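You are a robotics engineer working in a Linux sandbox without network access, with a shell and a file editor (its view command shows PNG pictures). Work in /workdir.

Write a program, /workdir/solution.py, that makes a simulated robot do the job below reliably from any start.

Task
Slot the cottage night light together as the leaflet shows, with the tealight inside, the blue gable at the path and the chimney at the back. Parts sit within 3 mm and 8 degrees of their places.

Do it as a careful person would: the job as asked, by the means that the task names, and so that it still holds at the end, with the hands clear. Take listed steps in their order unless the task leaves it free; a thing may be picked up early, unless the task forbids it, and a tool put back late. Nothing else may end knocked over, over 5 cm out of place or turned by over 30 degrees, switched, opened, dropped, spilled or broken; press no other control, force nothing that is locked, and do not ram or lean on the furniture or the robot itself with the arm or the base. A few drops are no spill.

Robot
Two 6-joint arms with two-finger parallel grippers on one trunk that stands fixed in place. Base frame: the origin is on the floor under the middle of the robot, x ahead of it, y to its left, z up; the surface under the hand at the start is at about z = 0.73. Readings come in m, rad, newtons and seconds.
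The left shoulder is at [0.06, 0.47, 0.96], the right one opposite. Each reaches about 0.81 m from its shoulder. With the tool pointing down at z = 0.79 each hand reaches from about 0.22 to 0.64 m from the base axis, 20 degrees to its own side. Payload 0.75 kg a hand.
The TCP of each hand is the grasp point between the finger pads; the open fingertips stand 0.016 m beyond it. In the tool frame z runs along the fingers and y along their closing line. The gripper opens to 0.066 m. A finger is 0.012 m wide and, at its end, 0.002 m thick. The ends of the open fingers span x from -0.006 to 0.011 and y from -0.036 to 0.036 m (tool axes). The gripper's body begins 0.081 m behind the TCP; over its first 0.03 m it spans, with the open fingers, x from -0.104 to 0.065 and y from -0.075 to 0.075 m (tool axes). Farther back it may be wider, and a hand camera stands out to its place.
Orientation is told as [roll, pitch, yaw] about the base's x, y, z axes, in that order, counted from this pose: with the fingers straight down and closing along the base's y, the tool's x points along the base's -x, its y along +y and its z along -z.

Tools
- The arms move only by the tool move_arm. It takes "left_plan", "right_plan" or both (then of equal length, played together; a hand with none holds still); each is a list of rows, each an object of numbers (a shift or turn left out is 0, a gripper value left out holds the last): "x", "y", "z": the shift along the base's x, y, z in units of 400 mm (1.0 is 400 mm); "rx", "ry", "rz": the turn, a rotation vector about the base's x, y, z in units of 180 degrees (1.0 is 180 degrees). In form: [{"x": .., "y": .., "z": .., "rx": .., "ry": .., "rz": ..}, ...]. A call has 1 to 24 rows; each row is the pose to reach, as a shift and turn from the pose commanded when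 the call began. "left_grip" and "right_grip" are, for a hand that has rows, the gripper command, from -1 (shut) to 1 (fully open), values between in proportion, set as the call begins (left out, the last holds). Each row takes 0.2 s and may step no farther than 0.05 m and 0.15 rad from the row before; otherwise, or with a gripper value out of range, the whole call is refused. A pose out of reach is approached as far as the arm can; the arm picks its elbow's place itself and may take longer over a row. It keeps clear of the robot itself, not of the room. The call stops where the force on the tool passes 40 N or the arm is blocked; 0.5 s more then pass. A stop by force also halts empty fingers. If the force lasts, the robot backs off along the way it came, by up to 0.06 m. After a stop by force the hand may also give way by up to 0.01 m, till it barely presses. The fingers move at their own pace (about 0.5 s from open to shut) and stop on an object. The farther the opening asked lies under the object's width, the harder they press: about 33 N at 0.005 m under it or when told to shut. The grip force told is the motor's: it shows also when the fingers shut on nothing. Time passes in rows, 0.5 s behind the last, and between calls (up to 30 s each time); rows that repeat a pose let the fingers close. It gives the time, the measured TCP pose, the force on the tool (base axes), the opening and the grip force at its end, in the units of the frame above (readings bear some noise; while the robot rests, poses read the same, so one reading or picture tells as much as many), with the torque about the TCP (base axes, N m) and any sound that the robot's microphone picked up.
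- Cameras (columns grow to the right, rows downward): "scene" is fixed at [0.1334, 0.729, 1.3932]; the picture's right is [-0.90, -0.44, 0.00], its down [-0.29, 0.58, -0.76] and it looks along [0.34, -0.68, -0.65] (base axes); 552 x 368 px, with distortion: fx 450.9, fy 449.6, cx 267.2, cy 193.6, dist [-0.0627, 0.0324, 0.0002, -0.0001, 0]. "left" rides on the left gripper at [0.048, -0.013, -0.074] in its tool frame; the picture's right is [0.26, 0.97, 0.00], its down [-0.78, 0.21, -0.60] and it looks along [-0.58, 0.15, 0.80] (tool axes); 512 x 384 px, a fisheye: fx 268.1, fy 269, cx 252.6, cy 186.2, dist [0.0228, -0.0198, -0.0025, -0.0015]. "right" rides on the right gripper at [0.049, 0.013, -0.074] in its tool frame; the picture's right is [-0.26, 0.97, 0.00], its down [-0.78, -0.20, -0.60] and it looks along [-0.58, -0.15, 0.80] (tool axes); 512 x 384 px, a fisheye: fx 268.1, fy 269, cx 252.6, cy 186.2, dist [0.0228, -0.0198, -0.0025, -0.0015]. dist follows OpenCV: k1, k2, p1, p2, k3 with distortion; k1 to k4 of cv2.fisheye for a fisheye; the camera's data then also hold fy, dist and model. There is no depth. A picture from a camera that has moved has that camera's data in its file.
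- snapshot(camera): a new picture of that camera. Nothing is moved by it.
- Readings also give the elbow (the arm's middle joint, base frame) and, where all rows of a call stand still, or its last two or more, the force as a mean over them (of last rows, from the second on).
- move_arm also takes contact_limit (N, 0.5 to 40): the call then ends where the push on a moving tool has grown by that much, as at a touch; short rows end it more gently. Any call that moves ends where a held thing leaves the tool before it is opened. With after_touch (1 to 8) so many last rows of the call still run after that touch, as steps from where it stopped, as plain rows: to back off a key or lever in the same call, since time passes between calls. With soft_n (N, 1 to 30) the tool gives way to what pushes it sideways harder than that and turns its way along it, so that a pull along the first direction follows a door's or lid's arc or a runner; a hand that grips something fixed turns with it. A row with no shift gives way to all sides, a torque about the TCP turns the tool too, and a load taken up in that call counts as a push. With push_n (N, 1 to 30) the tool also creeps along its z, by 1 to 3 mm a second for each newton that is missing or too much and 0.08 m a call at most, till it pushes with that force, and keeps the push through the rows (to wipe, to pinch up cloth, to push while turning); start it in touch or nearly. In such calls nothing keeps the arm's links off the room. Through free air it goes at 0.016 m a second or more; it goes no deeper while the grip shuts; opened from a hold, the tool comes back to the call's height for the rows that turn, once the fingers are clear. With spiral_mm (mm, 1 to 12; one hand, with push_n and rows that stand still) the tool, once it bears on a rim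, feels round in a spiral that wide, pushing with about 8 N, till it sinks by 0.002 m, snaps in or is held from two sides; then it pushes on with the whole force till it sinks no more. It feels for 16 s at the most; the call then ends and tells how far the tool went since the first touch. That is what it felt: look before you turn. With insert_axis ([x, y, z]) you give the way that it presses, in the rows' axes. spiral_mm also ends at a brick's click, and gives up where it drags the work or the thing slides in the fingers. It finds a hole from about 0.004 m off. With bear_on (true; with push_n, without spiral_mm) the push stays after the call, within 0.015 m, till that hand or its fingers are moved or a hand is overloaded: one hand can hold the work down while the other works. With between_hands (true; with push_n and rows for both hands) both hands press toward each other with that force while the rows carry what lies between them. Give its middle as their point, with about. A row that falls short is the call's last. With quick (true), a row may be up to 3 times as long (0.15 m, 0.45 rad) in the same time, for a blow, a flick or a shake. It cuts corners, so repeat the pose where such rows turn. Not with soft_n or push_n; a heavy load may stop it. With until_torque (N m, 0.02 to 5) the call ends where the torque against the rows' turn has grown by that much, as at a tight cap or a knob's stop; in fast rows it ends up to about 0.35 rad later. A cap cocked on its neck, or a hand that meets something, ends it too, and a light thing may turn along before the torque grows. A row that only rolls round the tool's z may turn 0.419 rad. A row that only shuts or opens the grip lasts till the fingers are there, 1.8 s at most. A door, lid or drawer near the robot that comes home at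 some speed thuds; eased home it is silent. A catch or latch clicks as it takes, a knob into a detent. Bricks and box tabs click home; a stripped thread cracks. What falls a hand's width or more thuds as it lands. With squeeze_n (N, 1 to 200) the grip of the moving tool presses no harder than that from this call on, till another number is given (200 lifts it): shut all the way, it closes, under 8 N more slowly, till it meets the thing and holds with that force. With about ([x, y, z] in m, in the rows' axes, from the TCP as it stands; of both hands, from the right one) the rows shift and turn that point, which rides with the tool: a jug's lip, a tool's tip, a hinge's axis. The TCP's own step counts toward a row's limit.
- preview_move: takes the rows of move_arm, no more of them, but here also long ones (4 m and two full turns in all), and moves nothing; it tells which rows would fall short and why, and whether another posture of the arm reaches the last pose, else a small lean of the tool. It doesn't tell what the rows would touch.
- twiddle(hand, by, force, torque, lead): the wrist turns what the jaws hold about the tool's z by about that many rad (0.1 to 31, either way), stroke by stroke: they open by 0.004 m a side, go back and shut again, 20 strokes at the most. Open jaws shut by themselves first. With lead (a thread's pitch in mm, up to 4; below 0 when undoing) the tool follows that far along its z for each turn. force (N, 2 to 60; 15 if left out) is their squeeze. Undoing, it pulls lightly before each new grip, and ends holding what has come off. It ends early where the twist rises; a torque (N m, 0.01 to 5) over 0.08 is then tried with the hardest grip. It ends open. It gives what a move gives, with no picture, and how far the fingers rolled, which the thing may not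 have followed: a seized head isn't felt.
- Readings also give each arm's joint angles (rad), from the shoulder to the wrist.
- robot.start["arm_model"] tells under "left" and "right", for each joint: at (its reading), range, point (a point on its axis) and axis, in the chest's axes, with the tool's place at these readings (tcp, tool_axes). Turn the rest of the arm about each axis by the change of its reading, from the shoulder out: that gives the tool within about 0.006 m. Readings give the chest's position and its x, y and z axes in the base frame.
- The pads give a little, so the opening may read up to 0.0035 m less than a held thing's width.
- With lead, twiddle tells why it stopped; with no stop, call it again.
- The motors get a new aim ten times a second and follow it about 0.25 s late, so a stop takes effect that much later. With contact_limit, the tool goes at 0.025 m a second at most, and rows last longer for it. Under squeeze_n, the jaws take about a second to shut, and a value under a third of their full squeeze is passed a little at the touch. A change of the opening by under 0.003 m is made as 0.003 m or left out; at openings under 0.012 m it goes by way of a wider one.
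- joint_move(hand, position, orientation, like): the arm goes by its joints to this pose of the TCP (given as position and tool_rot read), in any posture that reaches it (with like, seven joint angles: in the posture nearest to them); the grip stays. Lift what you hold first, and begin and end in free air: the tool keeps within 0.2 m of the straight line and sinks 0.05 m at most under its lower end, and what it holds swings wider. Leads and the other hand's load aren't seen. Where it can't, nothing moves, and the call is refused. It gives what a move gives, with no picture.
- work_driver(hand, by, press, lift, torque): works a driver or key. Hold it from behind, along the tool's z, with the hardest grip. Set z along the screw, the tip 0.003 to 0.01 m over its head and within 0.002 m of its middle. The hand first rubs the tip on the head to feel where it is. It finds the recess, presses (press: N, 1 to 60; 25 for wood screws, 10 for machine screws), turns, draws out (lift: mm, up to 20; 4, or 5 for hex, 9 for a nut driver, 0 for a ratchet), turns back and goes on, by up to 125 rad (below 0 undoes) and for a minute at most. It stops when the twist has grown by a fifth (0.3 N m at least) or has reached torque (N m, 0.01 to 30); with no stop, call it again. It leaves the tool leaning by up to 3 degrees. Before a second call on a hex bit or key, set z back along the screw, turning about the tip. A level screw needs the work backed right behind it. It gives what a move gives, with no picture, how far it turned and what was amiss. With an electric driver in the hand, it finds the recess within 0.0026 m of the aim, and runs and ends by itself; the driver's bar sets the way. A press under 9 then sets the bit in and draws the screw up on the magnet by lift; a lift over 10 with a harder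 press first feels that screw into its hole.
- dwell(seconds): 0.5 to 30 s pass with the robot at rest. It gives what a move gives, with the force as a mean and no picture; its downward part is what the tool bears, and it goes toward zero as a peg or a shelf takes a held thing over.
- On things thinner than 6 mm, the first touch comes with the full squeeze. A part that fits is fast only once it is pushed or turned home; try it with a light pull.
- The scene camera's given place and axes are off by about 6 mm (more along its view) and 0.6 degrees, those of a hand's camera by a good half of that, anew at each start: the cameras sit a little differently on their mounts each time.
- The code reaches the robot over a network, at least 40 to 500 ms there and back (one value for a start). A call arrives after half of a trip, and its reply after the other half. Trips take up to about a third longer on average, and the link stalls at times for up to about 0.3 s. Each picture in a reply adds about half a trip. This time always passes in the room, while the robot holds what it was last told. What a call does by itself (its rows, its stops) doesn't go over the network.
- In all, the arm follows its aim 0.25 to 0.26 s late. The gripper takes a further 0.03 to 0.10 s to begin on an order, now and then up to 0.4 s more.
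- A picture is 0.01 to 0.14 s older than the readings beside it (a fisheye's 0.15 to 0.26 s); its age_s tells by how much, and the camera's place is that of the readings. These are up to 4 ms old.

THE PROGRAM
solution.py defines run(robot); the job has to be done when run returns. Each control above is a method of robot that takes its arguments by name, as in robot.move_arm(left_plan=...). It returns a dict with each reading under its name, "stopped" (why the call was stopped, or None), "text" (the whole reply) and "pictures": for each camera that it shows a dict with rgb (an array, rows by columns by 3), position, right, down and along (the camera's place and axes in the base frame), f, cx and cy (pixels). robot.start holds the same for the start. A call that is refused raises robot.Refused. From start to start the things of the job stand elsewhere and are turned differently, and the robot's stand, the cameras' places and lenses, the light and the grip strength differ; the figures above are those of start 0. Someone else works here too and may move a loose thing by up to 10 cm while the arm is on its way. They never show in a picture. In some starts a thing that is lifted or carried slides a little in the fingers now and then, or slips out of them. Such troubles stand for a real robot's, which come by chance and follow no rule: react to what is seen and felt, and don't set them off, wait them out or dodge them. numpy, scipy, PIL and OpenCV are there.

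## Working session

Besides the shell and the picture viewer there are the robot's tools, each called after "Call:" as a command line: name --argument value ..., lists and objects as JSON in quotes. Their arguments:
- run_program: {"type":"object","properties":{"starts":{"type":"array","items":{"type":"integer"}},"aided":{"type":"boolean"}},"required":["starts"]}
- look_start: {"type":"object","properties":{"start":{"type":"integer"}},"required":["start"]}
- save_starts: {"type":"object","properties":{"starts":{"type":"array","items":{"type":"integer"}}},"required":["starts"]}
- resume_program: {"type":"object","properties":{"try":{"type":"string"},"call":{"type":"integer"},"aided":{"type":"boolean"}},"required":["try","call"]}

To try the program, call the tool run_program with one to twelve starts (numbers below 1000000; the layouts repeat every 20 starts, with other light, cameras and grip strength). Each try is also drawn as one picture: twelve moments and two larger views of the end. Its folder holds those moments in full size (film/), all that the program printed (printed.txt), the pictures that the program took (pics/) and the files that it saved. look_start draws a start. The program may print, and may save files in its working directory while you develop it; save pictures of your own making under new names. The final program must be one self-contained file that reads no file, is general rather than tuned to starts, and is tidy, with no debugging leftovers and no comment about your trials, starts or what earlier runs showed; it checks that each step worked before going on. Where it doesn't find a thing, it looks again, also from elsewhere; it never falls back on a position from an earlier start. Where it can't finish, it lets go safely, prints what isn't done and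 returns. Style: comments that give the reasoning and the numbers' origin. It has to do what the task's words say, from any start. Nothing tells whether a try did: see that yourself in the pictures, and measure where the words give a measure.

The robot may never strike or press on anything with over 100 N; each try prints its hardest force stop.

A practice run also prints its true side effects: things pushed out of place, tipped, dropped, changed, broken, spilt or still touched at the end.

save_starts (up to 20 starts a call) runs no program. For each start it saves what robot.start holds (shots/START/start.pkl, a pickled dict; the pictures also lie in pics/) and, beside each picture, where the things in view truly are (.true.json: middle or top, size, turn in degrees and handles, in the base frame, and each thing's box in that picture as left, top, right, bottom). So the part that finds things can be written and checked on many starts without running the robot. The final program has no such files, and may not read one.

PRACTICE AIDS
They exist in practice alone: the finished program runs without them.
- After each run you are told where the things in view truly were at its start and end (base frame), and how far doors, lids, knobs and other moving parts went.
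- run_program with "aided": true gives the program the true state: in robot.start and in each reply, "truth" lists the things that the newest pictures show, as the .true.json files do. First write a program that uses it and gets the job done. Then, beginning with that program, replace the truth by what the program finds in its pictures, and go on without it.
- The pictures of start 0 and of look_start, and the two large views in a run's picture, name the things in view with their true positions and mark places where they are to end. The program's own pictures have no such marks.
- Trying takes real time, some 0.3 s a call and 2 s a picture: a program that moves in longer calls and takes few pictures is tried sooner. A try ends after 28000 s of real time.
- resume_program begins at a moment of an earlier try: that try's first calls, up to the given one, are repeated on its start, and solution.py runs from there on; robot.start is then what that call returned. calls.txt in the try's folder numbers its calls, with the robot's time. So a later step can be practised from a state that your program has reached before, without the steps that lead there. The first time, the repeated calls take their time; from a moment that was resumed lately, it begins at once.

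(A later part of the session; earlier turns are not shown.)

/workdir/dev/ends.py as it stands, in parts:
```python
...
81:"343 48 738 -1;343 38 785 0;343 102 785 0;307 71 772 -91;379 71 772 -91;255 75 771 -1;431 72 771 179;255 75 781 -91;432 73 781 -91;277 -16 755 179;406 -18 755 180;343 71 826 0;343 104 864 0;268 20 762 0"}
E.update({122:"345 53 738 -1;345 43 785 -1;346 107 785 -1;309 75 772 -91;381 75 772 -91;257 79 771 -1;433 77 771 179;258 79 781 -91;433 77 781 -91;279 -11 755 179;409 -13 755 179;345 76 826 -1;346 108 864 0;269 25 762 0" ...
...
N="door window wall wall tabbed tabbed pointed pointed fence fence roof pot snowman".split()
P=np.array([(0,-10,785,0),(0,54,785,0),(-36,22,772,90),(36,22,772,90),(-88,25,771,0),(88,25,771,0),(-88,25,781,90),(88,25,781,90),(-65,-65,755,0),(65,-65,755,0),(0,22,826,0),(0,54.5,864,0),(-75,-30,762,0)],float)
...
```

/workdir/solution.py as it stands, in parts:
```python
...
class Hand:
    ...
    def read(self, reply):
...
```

Call:
run_program --starts '[122,123,124,125,126,127,128,129]' --aided false

```text
start 122: the program ran to its end; ended at 2048 s after 1223 calls; force stops 0; side effects: none; picture: runs/036_start122/film.png
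truly, at the start (base frame, m): cottage base middle [0.464, -0.017, 0.738], turned -68.0 degrees; door gable middle [0.564, 0.386, 0.783], turned -85.0 degrees; side wall panel middle [0.498, 0.38, 0.76], turned -85.0 degrees; tabbed tree half middle [0.434, 0.375, 0.769], turned -85.0 degrees; picket fence middle [0.373, 0.37, 0.753], turned -85.0 degrees; window gable middle [0.574, 0.266, 0.783], turned -85.0 degrees; side wall panel middle [0.508, 0.26, 0.76], turned -85.0 degrees; tabbed tree half middle [0.444, 0.255, 0.769], turned -85.0 degrees; picket fence middle [0.383, 0.25, 0.753], turned -85.0 degrees; pointed tree half middle [0.469, -0.397, 0.769], turned -80.0 degrees; pointed tree half middle [0.533, -0.386, 0.769], turned -80.0 degrees; battery tealight middle [0.316, -0.272, 0.762], turned 110.0 degrees; cottage roof middle [0.623, -0.376, 0.772], turned 51.0 degrees; chimney pot middle [0.432, -0.474, 0.739], turned -1.0 degrees; snowman figure middle [0.371, -0.415, 0.759], turned -80.0 degrees; roof board middle [0.427, -0.329, 0.736], turned -80.0 degrees
truly, at the end (base frame, m): cottage base middle [0.345, 0.053, 0.738], turned -1.0 degrees; door gable middle [0.345, 0.043, 0.785], turned -1.0 degrees; side wall panel middle [0.309, 0.075, 0.772], turned -91.0 degrees; tabbed tree half middle [0.257, 0.079, 0.771], turned -1.0 degrees; picket fence middle [0.409, -0.013, 0.755], turned 179.0 degrees; window gable middle [0.346, 0.107, 0.785], turned -1.0 degrees; side wall panel middle [0.381, 0.075, 0.772], turned -91.0 degrees; tabbed tree half middle [0.433, 0.077, 0.771], turned 179.0 degrees; picket fence middle [0.279, -0.011, 0.755], turned 179.0 degrees; pointed tree half middle [0.258, 0.079, 0.781], turned -91.0 degrees;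 pointed tree half middle [0.433, 0.077, 0.781], turned -91.0 degrees; cottage roof middle [0.345, 0.076, 0.826], turned -1.0 degrees; chimney pot middle [0.346, 0.108, 0.864], turned 144.0 degrees; snowman figure middle [0.269, 0.025, 0.762], turned 83.0 degrees; roof board middle [0.425, -0.329, 0.736], turned -80.0 degrees; wall board middle [0.471, 0.318, 0.736], turned -85.0 degrees
The night light is put together.

start 123: the program ran to its end; ended at 1924 s after 1257 calls; force stops 0; side effects: none; picture: runs/036_start123/film.png
truly, at the start (base frame, m): cottage base middle [0.481, -0.007, 0.738], turned -91.0 degrees; door gable middle [0.482, 0.316, 0.783], turned -92.0 degrees; side wall panel middle [0.415, 0.319, 0.76], turned -92.0 degrees; tabbed tree half middle [0.351, 0.321, 0.769], turned -92.0 degrees; picket fence middle [0.29, 0.324, 0.753], turned -92.0 degrees; window gable middle [0.477, 0.196, 0.783], turned -92.0 degrees; side wall panel middle [0.41, 0.199, 0.76], turned -92.0 degrees; tabbed tree half middle [0.346, 0.201, 0.769], turned -92.0 degrees; picket fence middle [0.285, 0.204, 0.753], turned -92.0 degrees; pointed tree half middle [0.405, -0.405, 0.769], turned -94.0 degrees; pointed tree half middle [0.47, -0.409, 0.769], turned -94.0 degrees; battery tealight middle [0.32, -0.281, 0.762], turned -21.0 degrees; cottage roof middle [0.427, -0.264, 0.778], turned 12.0 degrees; chimney pot middle [0.309, -0.486, 0.743], turned 54.0 degrees; snowman figure middle [0.399, -0.476, 0.755], turned 84.0 degrees; wall board middle [0.382, 0.26, 0.736], turned -92.0 degrees
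truly, at the end (base frame, m): cottage base middle [0.341, 0.048, 0.738], turned 0.0 degrees; door gable middle [0.341, 0.038, 0.785], turned 0.0 degrees; side wall panel middle [0.305, 0.07, 0.772], turned -90.0 degrees; tabbed tree half middle [0.254, 0.074, 0.771], turned 0.0 degrees; picket fence middle [0.406, -0.018, 0.755], turned 180.0 degrees; window gable middle [0.342, 0.102, 0.785], turned 0.0 degrees; side wall panel middle [0.378, 0.07, 0.772], turned -90.0 degrees; tabbed tree half middle [0.43, 0.073, 0.771], turned 180.0 degrees; picket fence middle [0.276, -0.017, 0.755], turned 180.0 degrees; pointed tree half middle [0.254, 0.074, 0.781], turned 89.0 degrees; pointed tree half middle [0.43, 0.073, 0.781], turned -90.0 degrees; cottage roof middle [0.342, 0.071, 0.826], turned 0.0 degrees; chimney pot middle [0.342, 0.103, 0.864], turned -38.0 degrees; snowman figure middle [0.266, 0.018, 0.762], turned -127.0 degrees; roof board middle [0.381, -0.327, 0.736], turned -94.0 degrees; wall board middle [0.382, 0.26, 0.736], turned -92.0 degrees
The night light is put together.

start 124: the program ran to its end; ended at 1751 s after 1412 calls; force stops 0; side effects: none; picture: runs/036_start124/film.png
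truly, at the start (base frame, m): cottage base middle [0.415, 0.079, 0.738], turned -79.0 degrees; door gable middle [0.518, 0.417, 0.783], turned -88.0 degrees; side wall panel middle [0.451, 0.415, 0.76], turned -88.0 degrees; tabbed tree half middle [0.387, 0.414, 0.769], turned -88.0 degrees; picket fence middle [0.326, 0.412, 0.753], turned -88.0 degrees; window gable middle [0.521, 0.297, 0.783], turned -88.0 degrees; side wall panel middle [0.454, 0.295, 0.76], turned -88.0 degrees; tabbed tree half middle [0.391, 0.294, 0.769], turned -88.0 degrees; picket fence middle [0.329, 0.292, 0.753], turned -88.0 degrees; pointed tree half middle [0.424, -0.3, 0.769], turned -95.0 degrees; pointed tree half middle [0.489, -0.306, 0.769], turned -95.0 degrees; battery tealight middle [0.303, -0.116, 0.762], turned -14.0 degrees; cottage roof middle [0.465, -0.183, 0.778], turned -95.0 degrees; chimney pot middle [0.444, -0.387, 0.743], turned -58.0 degrees; snowman figure middle [0.639, -0.17, 0.755], turned -108.0 degrees; roof board middle [0.401, -0.223, 0.736], turned -95.0 degrees
truly, at the end (base frame, m): cottage base middle [0.352, 0.051, 0.738], turned 0.0 degrees; door gable middle [0.352, 0.041, 0.785], turned 0.0 degrees; side wall panel middle [0.316, 0.073, 0.772], turned -90.0 degrees; tabbed tree half middle [0.264, 0.077, 0.771], turned -1.0 degrees; picket fence middle [0.417, -0.015, 0.755], turned 180.0 degrees; window gable middle [0.352, 0.105, 0.785], turned 0.0 degrees; side wall panel middle [0.389, 0.073, 0.772], turned -90.0 degrees; tabbed tree half middle [0.44, 0.075, 0.771], turned 179.0 degrees; picket fence middle [0.287, -0.014, 0.755], turned 180.0 degrees; pointed tree half middle [0.264, 0.077, 0.781], turned 90.0 degrees; pointed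 tree half middle [0.441, 0.075, 0.782], turned -91.0 degrees; cottage roof middle [0.352, 0.074, 0.826], turned 0.0 degrees; chimney pot middle [0.352, 0.106, 0.864], turned -100.0 degrees; snowman figure middle [0.277, 0.021, 0.762], turned -64.0 degrees; wall board middle [0.422, 0.354, 0.736], turned -88.0 degrees; roof board middle [0.401, -0.223, 0.736], turned -95.0 degrees
the blue gable doesn't go in
The night light is put together.

start 125: the program ran to its end; ended at 1738 s after 1305 calls; force stops 0; side effects: none; picture: runs/036_start125/film.png
truly, at the start (base frame, m): cottage base middle [0.423, 0.029, 0.738], turned -90.0 degrees; door gable middle [0.473, 0.377, 0.783], turned -88.0 degrees; side wall panel middle [0.407, 0.375, 0.76], turned -88.0 degrees; tabbed tree half middle [0.343, 0.372, 0.769], turned -88.0 degrees; picket fence middle [0.282, 0.369, 0.753], turned -88.0 degrees; window gable middle [0.478, 0.258, 0.783], turned -88.0 degrees; side wall panel middle [0.412, 0.255, 0.76], turned -88.0 degrees; tabbed tree half middle [0.348, 0.252, 0.769], turned -88.0 degrees; picket fence middle [0.287, 0.25, 0.753], turned -88.0 degrees; pointed tree half middle [0.399, -0.35, 0.769], turned -88.0 degrees; pointed tree half middle [0.464, -0.347, 0.769], turned -88.0 degrees; battery tealight middle [0.293, -0.209, 0.762], turned -88.0 degrees; cottage roof middle [0.44, -0.185, 0.778], turned -2.0 degrees; chimney pot middle [0.416, -0.278, 0.755], turned -140.0 degrees; snowman figure middle [0.482, -0.462, 0.755], turned -128.0 degrees; roof board middle [0.366, -0.276, 0.736], turned -88.0 degrees
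truly, at the end (base frame, m): cottage base middle [0.337, 0.047, 0.738], turned -1.0 degrees; door gable middle [0.337, 0.037, 0.785], turned -1.0 degrees; side wall panel middle [0.302, 0.07, 0.772], turned -91.0 degrees; tabbed tree half middle [0.25, 0.074, 0.771], turned -1.0 degrees; picket fence middle [0.401, -0.019, 0.755], turned 179.0 degrees; window gable middle [0.338, 0.101, 0.785], turned -1.0 degrees; side wall panel middle [0.373, 0.069, 0.772], turned -91.0 degrees; tabbed tree half middle [0.425, 0.071, 0.771], turned 179.0 degrees; picket fence middle [0.271, -0.017, 0.755], turned 179.0 degrees; pointed tree half middle [0.25, 0.074, 0.781], turned 89.0 degrees; pointed tree half middle [0.425, 0.071, 0.781], turned 89.0 degrees; cottage roof middle [0.337, 0.07, 0.826], turned -1.0 degrees; chimney pot middle [0.338, 0.102, 0.864], turned -7.0 degrees; snowman figure middle [0.262, 0.019, 0.762], turned 65.0 degrees; wall board middle [0.379, 0.313, 0.736], turned -88.0 degrees; roof board middle [0.365, -0.276, 0.736], turned -88.0 degrees
The night light is put together.

start 126: the program ran to its end; ended at 1681 s after 1230 calls; force stops 0; side effects: none; picture: runs/036_start126/film.png
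truly, at the start (base frame, m): cottage base middle [0.474, 0.018, 0.738], turned -83.0 degrees; door gable middle [0.564, 0.356, 0.783], turned -96.0 degrees; side wall panel middle [0.498, 0.363, 0.76], turned -96.0 degrees; tabbed tree half middle [0.434, 0.37, 0.769], turned -96.0 degrees; picket fence middle [0.373, 0.376, 0.753], turned -96.0 degrees; window gable middle [0.552, 0.237, 0.783], turned -96.0 degrees; side wall panel middle [0.485, 0.244, 0.76], turned -96.0 degrees; tabbed tree half middle [0.422, 0.25, 0.769], turned -96.0 degrees; picket fence middle [0.361, 0.256, 0.753], turned -96.0 degrees; pointed tree half middle [0.495, -0.365, 0.769], turned -90.0 degrees; pointed tree half middle [0.56, -0.365, 0.769], turned -90.0 degrees; battery tealight middle [0.353, -0.153, 0.756], turned 62.0 degrees; cottage roof middle [0.497, -0.191, 0.778], turned -11.0 degrees; chimney pot middle [0.617, -0.059, 0.743], turned -107.0 degrees; snowman figure middle [0.373, -0.466, 0.755], turned 127.0 degrees; wall board middle [0.462, 0.306, 0.736], turned -96.0 degrees
truly, at the end (base frame, m): cottage base middle [0.342, 0.053, 0.738], turned -1.0 degrees; door gable middle [0.342, 0.043, 0.785], turned -1.0 degrees; side wall panel middle [0.306, 0.075, 0.772], turned -91.0 degrees; tabbed tree half middle [0.254, 0.079, 0.771], turned -1.0 degrees; picket fence middle [0.406, -0.013, 0.755], turned 179.0 degrees; window gable middle [0.343, 0.107, 0.785], turned 179.0 degrees; side wall panel middle [0.379, 0.074, 0.772], turned -91.0 degrees; tabbed tree half middle [0.43, 0.077, 0.771], turned 179.0 degrees; picket fence middle [0.276, -0.012, 0.755], turned -1.0 degrees; pointed tree half middle [0.254, 0.079, 0.781], turned -91.0 degrees;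 pointed tree half middle [0.431, 0.077, 0.781], turned -91.0 degrees; cottage roof middle [0.342, 0.076, 0.826], turned -1.0 degrees; chimney pot middle [0.343, 0.108, 0.864], turned -70.0 degrees; snowman figure middle [0.267, 0.023, 0.762], turned -25.0 degrees; wall board middle [0.461, 0.307, 0.736], turned -96.0 degrees; roof board middle [0.465, -0.29, 0.736], turned -90.0 degrees
The night light is put together.

start 127: the program ran to its end; ended at 1641 s after 1220 calls; force stops 0; side effects: none; picture: runs/036_start127/film.png
truly, at the start (base frame, m): cottage base middle [0.418, 0.105, 0.738], turned -90.0 degrees; door gable middle [0.52, 0.464, 0.783], turned -90.0 degrees; side wall panel middle [0.453, 0.464, 0.76], turned -90.0 degrees; tabbed tree half middle [0.389, 0.464, 0.769], turned -90.0 degrees; picket fence middle [0.328, 0.464, 0.753], turned -90.0 degrees; window gable middle [0.52, 0.344, 0.783], turned -90.0 degrees; side wall panel middle [0.453, 0.344, 0.76], turned -90.0 degrees; tabbed tree half middle [0.389, 0.344, 0.769], turned -90.0 degrees; picket fence middle [0.328, 0.344, 0.753], turned -90.0 degrees; pointed tree half middle [0.433, -0.282, 0.769], turned -94.0 degrees; pointed tree half middle [0.498, -0.287, 0.769], turned -94.0 degrees; battery tealight middle [0.352, -0.154, 0.762], turned -116.0 degrees; cottage roof middle [0.471, -0.164, 0.778], turned -94.0 degrees; chimney pot middle [0.364, -0.227, 0.755], turned -42.0 degrees; snowman figure middle [0.53, -0.048, 0.755], turned -165.0 degrees; wall board middle [0.423, 0.404, 0.736], turned -90.0 degrees
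truly, at the end (base frame, m): cottage base middle [0.335, 0.052, 0.738], turned -1.0 degrees; door gable middle [0.335, 0.042, 0.785], turned 179.0 degrees; side wall panel middle [0.3, 0.075, 0.772], turned 89.0 degrees; tabbed tree half middle [0.247, 0.079, 0.771], turned 179.0 degrees; picket fence middle [0.399, -0.015, 0.755], turned -1.0 degrees; window gable middle [0.336, 0.106, 0.785], turned -1.0 degrees; side wall panel middle [0.372, 0.074, 0.772], turned -91.0 degrees; tabbed tree half middle [0.424, 0.075, 0.771], turned 179.0 degrees; picket fence middle [0.269, -0.012, 0.755], turned 179.0 degrees; pointed tree half middle [0.247, 0.079, 0.781], turned 89.0 degrees; pointed tree half middle [0.424, 0.076, 0.781], turned -91.0 degrees; cottage roof middle [0.336, 0.075, 0.826], turned -1.0 degrees; chimney pot middle [0.336, 0.107, 0.864], turned 80.0 degrees; snowman figure middle [0.26, 0.023, 0.762], turned -164.0 degrees; wall board middle [0.421, 0.404, 0.736], turned -90.0 degrees; roof board middle [0.407, -0.205, 0.736], turned -95.0 degrees
the base isn't where it was
The night light is put together.

start 128: the program ran to its end; ended at 3074 s after 1527 calls; force stops 0; side effects: none; picture: runs/036_start128/film.png
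truly, at the start (base frame, m): cottage base middle [0.527, 0.037, 0.738], turned -97.0 degrees; door gable middle [0.555, 0.37, 0.783], turned -89.0 degrees; side wall panel middle [0.488, 0.368, 0.76], turned -89.0 degrees; tabbed tree half middle [0.425, 0.367, 0.769], turned -89.0 degrees; picket fence middle [0.363, 0.365, 0.753], turned -89.0 degrees; window gable middle [0.558, 0.25, 0.783], turned -89.0 degrees; side wall panel middle [0.491, 0.248, 0.76], turned -89.0 degrees; tabbed tree half middle [0.428, 0.247, 0.769], turned -89.0 degrees; picket fence middle [0.366, 0.245, 0.753], turned -89.0 degrees; pointed tree half middle [0.479, -0.372, 0.769], turned -87.0 degrees; pointed tree half middle [0.544, -0.368, 0.769], turned -87.0 degrees; battery tealight middle [0.376, -0.104, 0.75], turned 101.0 degrees; cottage roof middle [0.512, -0.21, 0.778], turned 134.0 degrees; chimney pot middle [0.357, -0.153, 0.739], turned -176.0 degrees; snowman figure middle [0.748, -0.386, 0.755], turned 20.0 degrees; roof board middle [0.445, -0.299, 0.736], turned -87.0 degrees
truly, at the end (base frame, m): cottage base middle [0.347, 0.048, 0.738], turned -1.0 degrees; door gable middle [0.347, 0.039, 0.785], turned -1.0 degrees; side wall panel middle [0.312, 0.071, 0.772], turned -92.0 degrees; tabbed tree half middle [0.259, 0.076, 0.771], turned -1.0 degrees; picket fence middle [0.411, -0.018, 0.755], turned 179.0 degrees; window gable middle [0.348, 0.102, 0.785], turned -2.0 degrees; side wall panel middle [0.384, 0.07, 0.772], turned -91.0 degrees; tabbed tree half middle [0.435, 0.072, 0.771], turned 179.0 degrees; picket fence middle [0.281, -0.015, 0.755], turned 179.0 degrees; pointed tree half middle [0.26, 0.076, 0.781], turned -91.0 degrees; pointed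 tree half middle [0.436, 0.072, 0.781], turned -92.0 degrees; cottage roof middle [0.348, 0.071, 0.826], turned -1.0 degrees; chimney pot middle [0.349, 0.103, 0.864], turned 160.0 degrees; snowman figure middle [0.272, 0.021, 0.762], turned 155.0 degrees; wall board middle [0.459, 0.308, 0.736], turned -89.0 degrees; roof board middle [0.444, -0.299, 0.736], turned -87.0 degrees
couldn't find the roof and the snowman
The night light is put together.

start 129: the program ran to its end; ended at 1729 s after 1278 calls; force stops 0; side effects: none; picture: runs/036_start129/film.png
truly, at the start (base frame, m): cottage base middle [0.423, 0.048, 0.738], turned -177.0 degrees; door gable middle [0.498, 0.402, 0.783], turned -103.0 degrees; side wall panel middle [0.432, 0.417, 0.76], turned -103.0 degrees; tabbed tree half middle [0.37, 0.43, 0.769], turned -103.0 degrees; picket fence middle [0.31, 0.444, 0.753], turned -103.0 degrees; window gable middle [0.471, 0.285, 0.783], turned -103.0 degrees; side wall panel middle [0.406, 0.3, 0.76], turned -103.0 degrees; tabbed tree half middle [0.344, 0.313, 0.769], turned -103.0 degrees; picket fence middle [0.284, 0.327, 0.753], turned -103.0 degrees; pointed tree half middle [0.445, -0.315, 0.769], turned -90.0 degrees; pointed tree half middle [0.51, -0.315, 0.769], turned -90.0 degrees; battery tealight middle [0.327, -0.081, 0.75], turned 140.0 degrees; cottage roof middle [0.448, -0.123, 0.778], turned 18.0 degrees; chimney pot middle [0.475, -0.369, 0.743], turned -22.0 degrees; snowman figure middle [0.401, -0.422, 0.755], turned 30.0 degrees; wall board middle [0.39, 0.365, 0.736], turned -103.0 degrees
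truly, at the end (base frame, m): cottage base middle [0.338, 0.06, 0.738], turned -5.0 degrees; door gable middle [0.338, 0.05, 0.785], turned 175.0 degrees; side wall panel middle [0.304, 0.085, 0.772], turned 85.0 degrees; tabbed tree half middle [0.253, 0.092, 0.771], turned 175.0 degrees; picket fence middle [0.398, -0.01, 0.755], turned -5.0 degrees; window gable middle [0.343, 0.114, 0.785], turned -5.0 degrees; side wall panel middle [0.377, 0.079, 0.772], turned -94.0 degrees; tabbed tree half middle [0.428, 0.078, 0.771], turned 175.0 degrees; picket fence middle [0.269, 0.0, 0.755], turned 175.0 degrees; pointed tree half middle [0.253, 0.092, 0.781], turned 86.0 degrees; pointed tree half middle [0.428, 0.078, 0.781], turned -95.0 degrees; cottage roof middle [0.34, 0.083, 0.826], turned -5.0 degrees; chimney pot middle [0.343, 0.115, 0.864], turned -42.0 degrees; snowman figure middle [0.261, 0.036, 0.762], turned -124.0 degrees; wall board middle [0.389, 0.365, 0.736], turned -103.0 degrees; roof board middle [0.415, -0.24, 0.736], turned -90.0 degrees
the window gable has slid in the fingers
The night light is put together.
```

```bash
cd /workdir; python - <<'E'
s=open('dev/ends.py').read()
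new='''E.update({122:"345 53 738 -1;345 43 785 -1;346 107 785 -1;309 75 772 -91;381 75 772 -91;257 79 771 -1;433 77 771 179;258 79 781 -91;433 77 781 -91;279 -11 755 179;409 -13 755 179;345 76 826 -1;346 108 864 0;269 25 762 0",
123:"341 48 738 0;341 38 785 0;342 102 785 0;305 70 772 -90;378 70 772 -90;254 74 771 0;430 73 771 180;254 74 781 89;430 73 781 -90;276 -17 755 180;406 -18 755 180;342 71 826 0;342 103 864 0;266 18 762 0",
124:"352 51 738 0;352 41 785 0;352 105 785 0;316 73 772 -90;389 73 772 -90;264 77 771 -1;440 75 771 179;264 77 781 90;441 75 782 -91;287 -14 755 180;417 -15 755 180;352 74 826 0;352 106 864 0;277 21 762 0",
125:"337 47 738 -1;337 37 785 -1;338 101 785 -1;302 70 772 -91;373 69 772 -91;250 74 771 -1;425 71 771 179;250 74 781 89;425 71 781 89;271 -17 755 179;401 -19 755 179;337 70 826 -1;338 102 864 0;262 19 762 0",
126:"342 53 738 -1;342 43 785 -1;343 107 785 179;306 75 772 -91;379 74 772 -91;254 79 771 -1;430 77 771 179;254 79 781 -91;431 77 781 -91;276 -12 755 -1;406 -13 755 179;342 76 826 -1;343 108 864 0;267 23 762 0",
127:"335 52 738 -1;335 42 785 179;336 106 785 -1;300 75 772 89;372 74 772 -91;247 79 771 179;424 75 771 179;247 79 781 89;424 76 781 -91;269 -12 755 179;399 -15 755 -1;336 75 826 -1;336 107 864 0;260 23 762 0",
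128:"347 48 738 -1;347 39 785 -1;348 102 785 -2;312 71 772 -92;384 70 772 -91;259 76 771 -1;435 72 771 179;260 76 781 -91;436 72 781 -92;281 -15 755 179;411 -18 755 179;348 71 826 -1;349 103 864 0;272 21 762 0",
129:"338 60 738 -5;338 50 785 175;343 114 785 -5;304 85 772 85;377 79 772 -94;253 92 771 175;428 78 771 175;253 92 781 86;428 78 781 -95;269 0 755 175;398 -10 755 -5;340 83 826 -5;343 115 864 0;261 36 762 0"})
'''
if 'E.update' not in s: open('dev/ends.py','w').write(s.replace('N="door',new+'N="door',1))
import cv2,numpy as np
ims=[]
for k in range(122,130):
    im=cv2.imread(f'runs/036_start{k}/film.png'); r=cv2.resize(im[400:600,960:1280],None,fx=1.25,fy=1.25,interpolation=cv2.INTER_CUBIC); cv2.putText(r,str(k),(3,240),0,.6,(0,255,255),2); ims.append(r)
cv2.imwrite('v/a.png',np.vstack([np.hstack(ims[:4]),np.hstack(ims[4:])]))
E
python dev/ends.py | tail -8; cmp solution.py runs/036_start129/solution.py && cmp solution.py runs/033_start70/solution.py && echo "solution.py is the file that ran"; cat runs/03[36]_start*/printed.txt | sort | uniq -c | cut -c1-120; grep -l -v "put together" runs/03[36]_start*/printed.txt | wc -l
```

```text
122 worst 1.1 mm (roof), 0 deg; roof turned 0
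123 worst 1.4 mm (tabbed), 1 deg; roof turned 0
124 worst 1.7 mm (pointed), 1 deg; roof turned 0
125 worst 1.1 mm (roof), 0 deg; roof turned 0
126 worst 1.4 mm (snowman), 0 deg; roof turned 0
127 worst 1.2 mm (roof), 0 deg; roof turned 0
128 worst 1.8 mm (snowman), 1 deg; roof turned 0
129 worst 1.7 mm (fence), 1 deg; roof turned 0
solution.py is the file that ran
     20 The night light is put together.
      1 couldn't find the roof and the snowman
      1 couldn't find the tealight and the roof
      1 the base isn't where it was
      1 the blue gable doesn't go in
      2 the fingers met something on their way to the base
      1 the pointed tree half sticks 3 mm above its place
      1 the pointed tree half sticks 4 mm above its place
      1 the pointed tree half sticks 5 mm above its place
      1 the right arm was stopped: stopped in row 22 (right hand): the held thing left the tool; the commanded pose is n
      1 the snowman sticks 3 mm above its place
      1 the tealight isn't where it was
      1 the window gable has slid in the fingers
12
```

View /workdir/v/a.png

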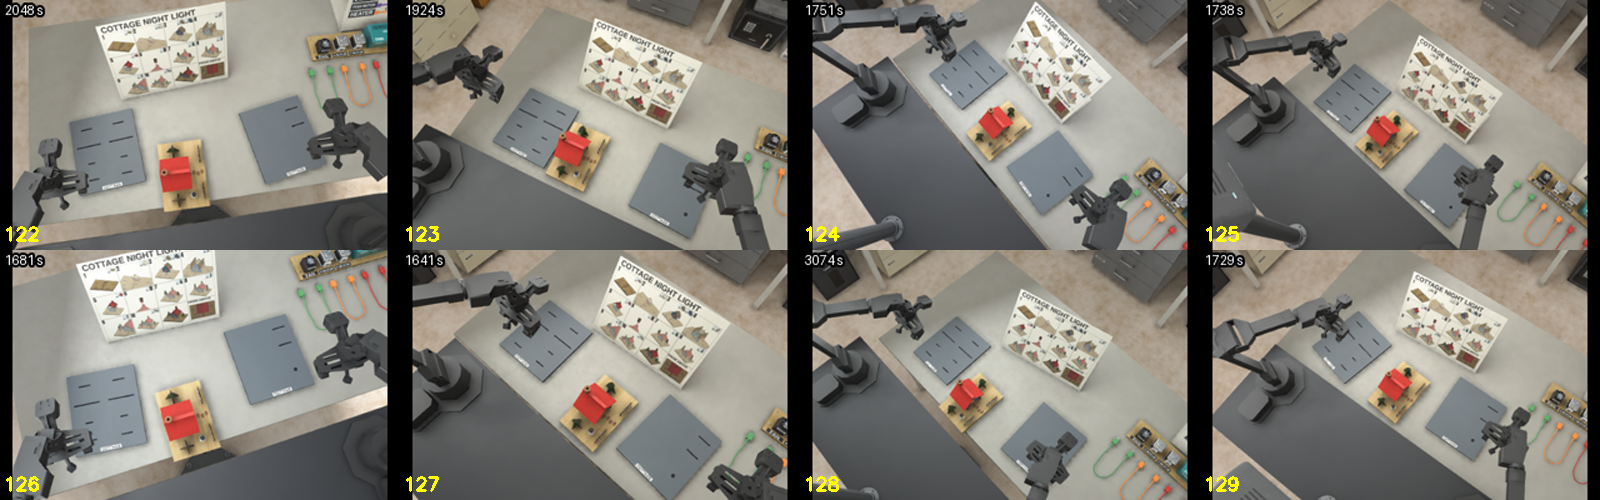

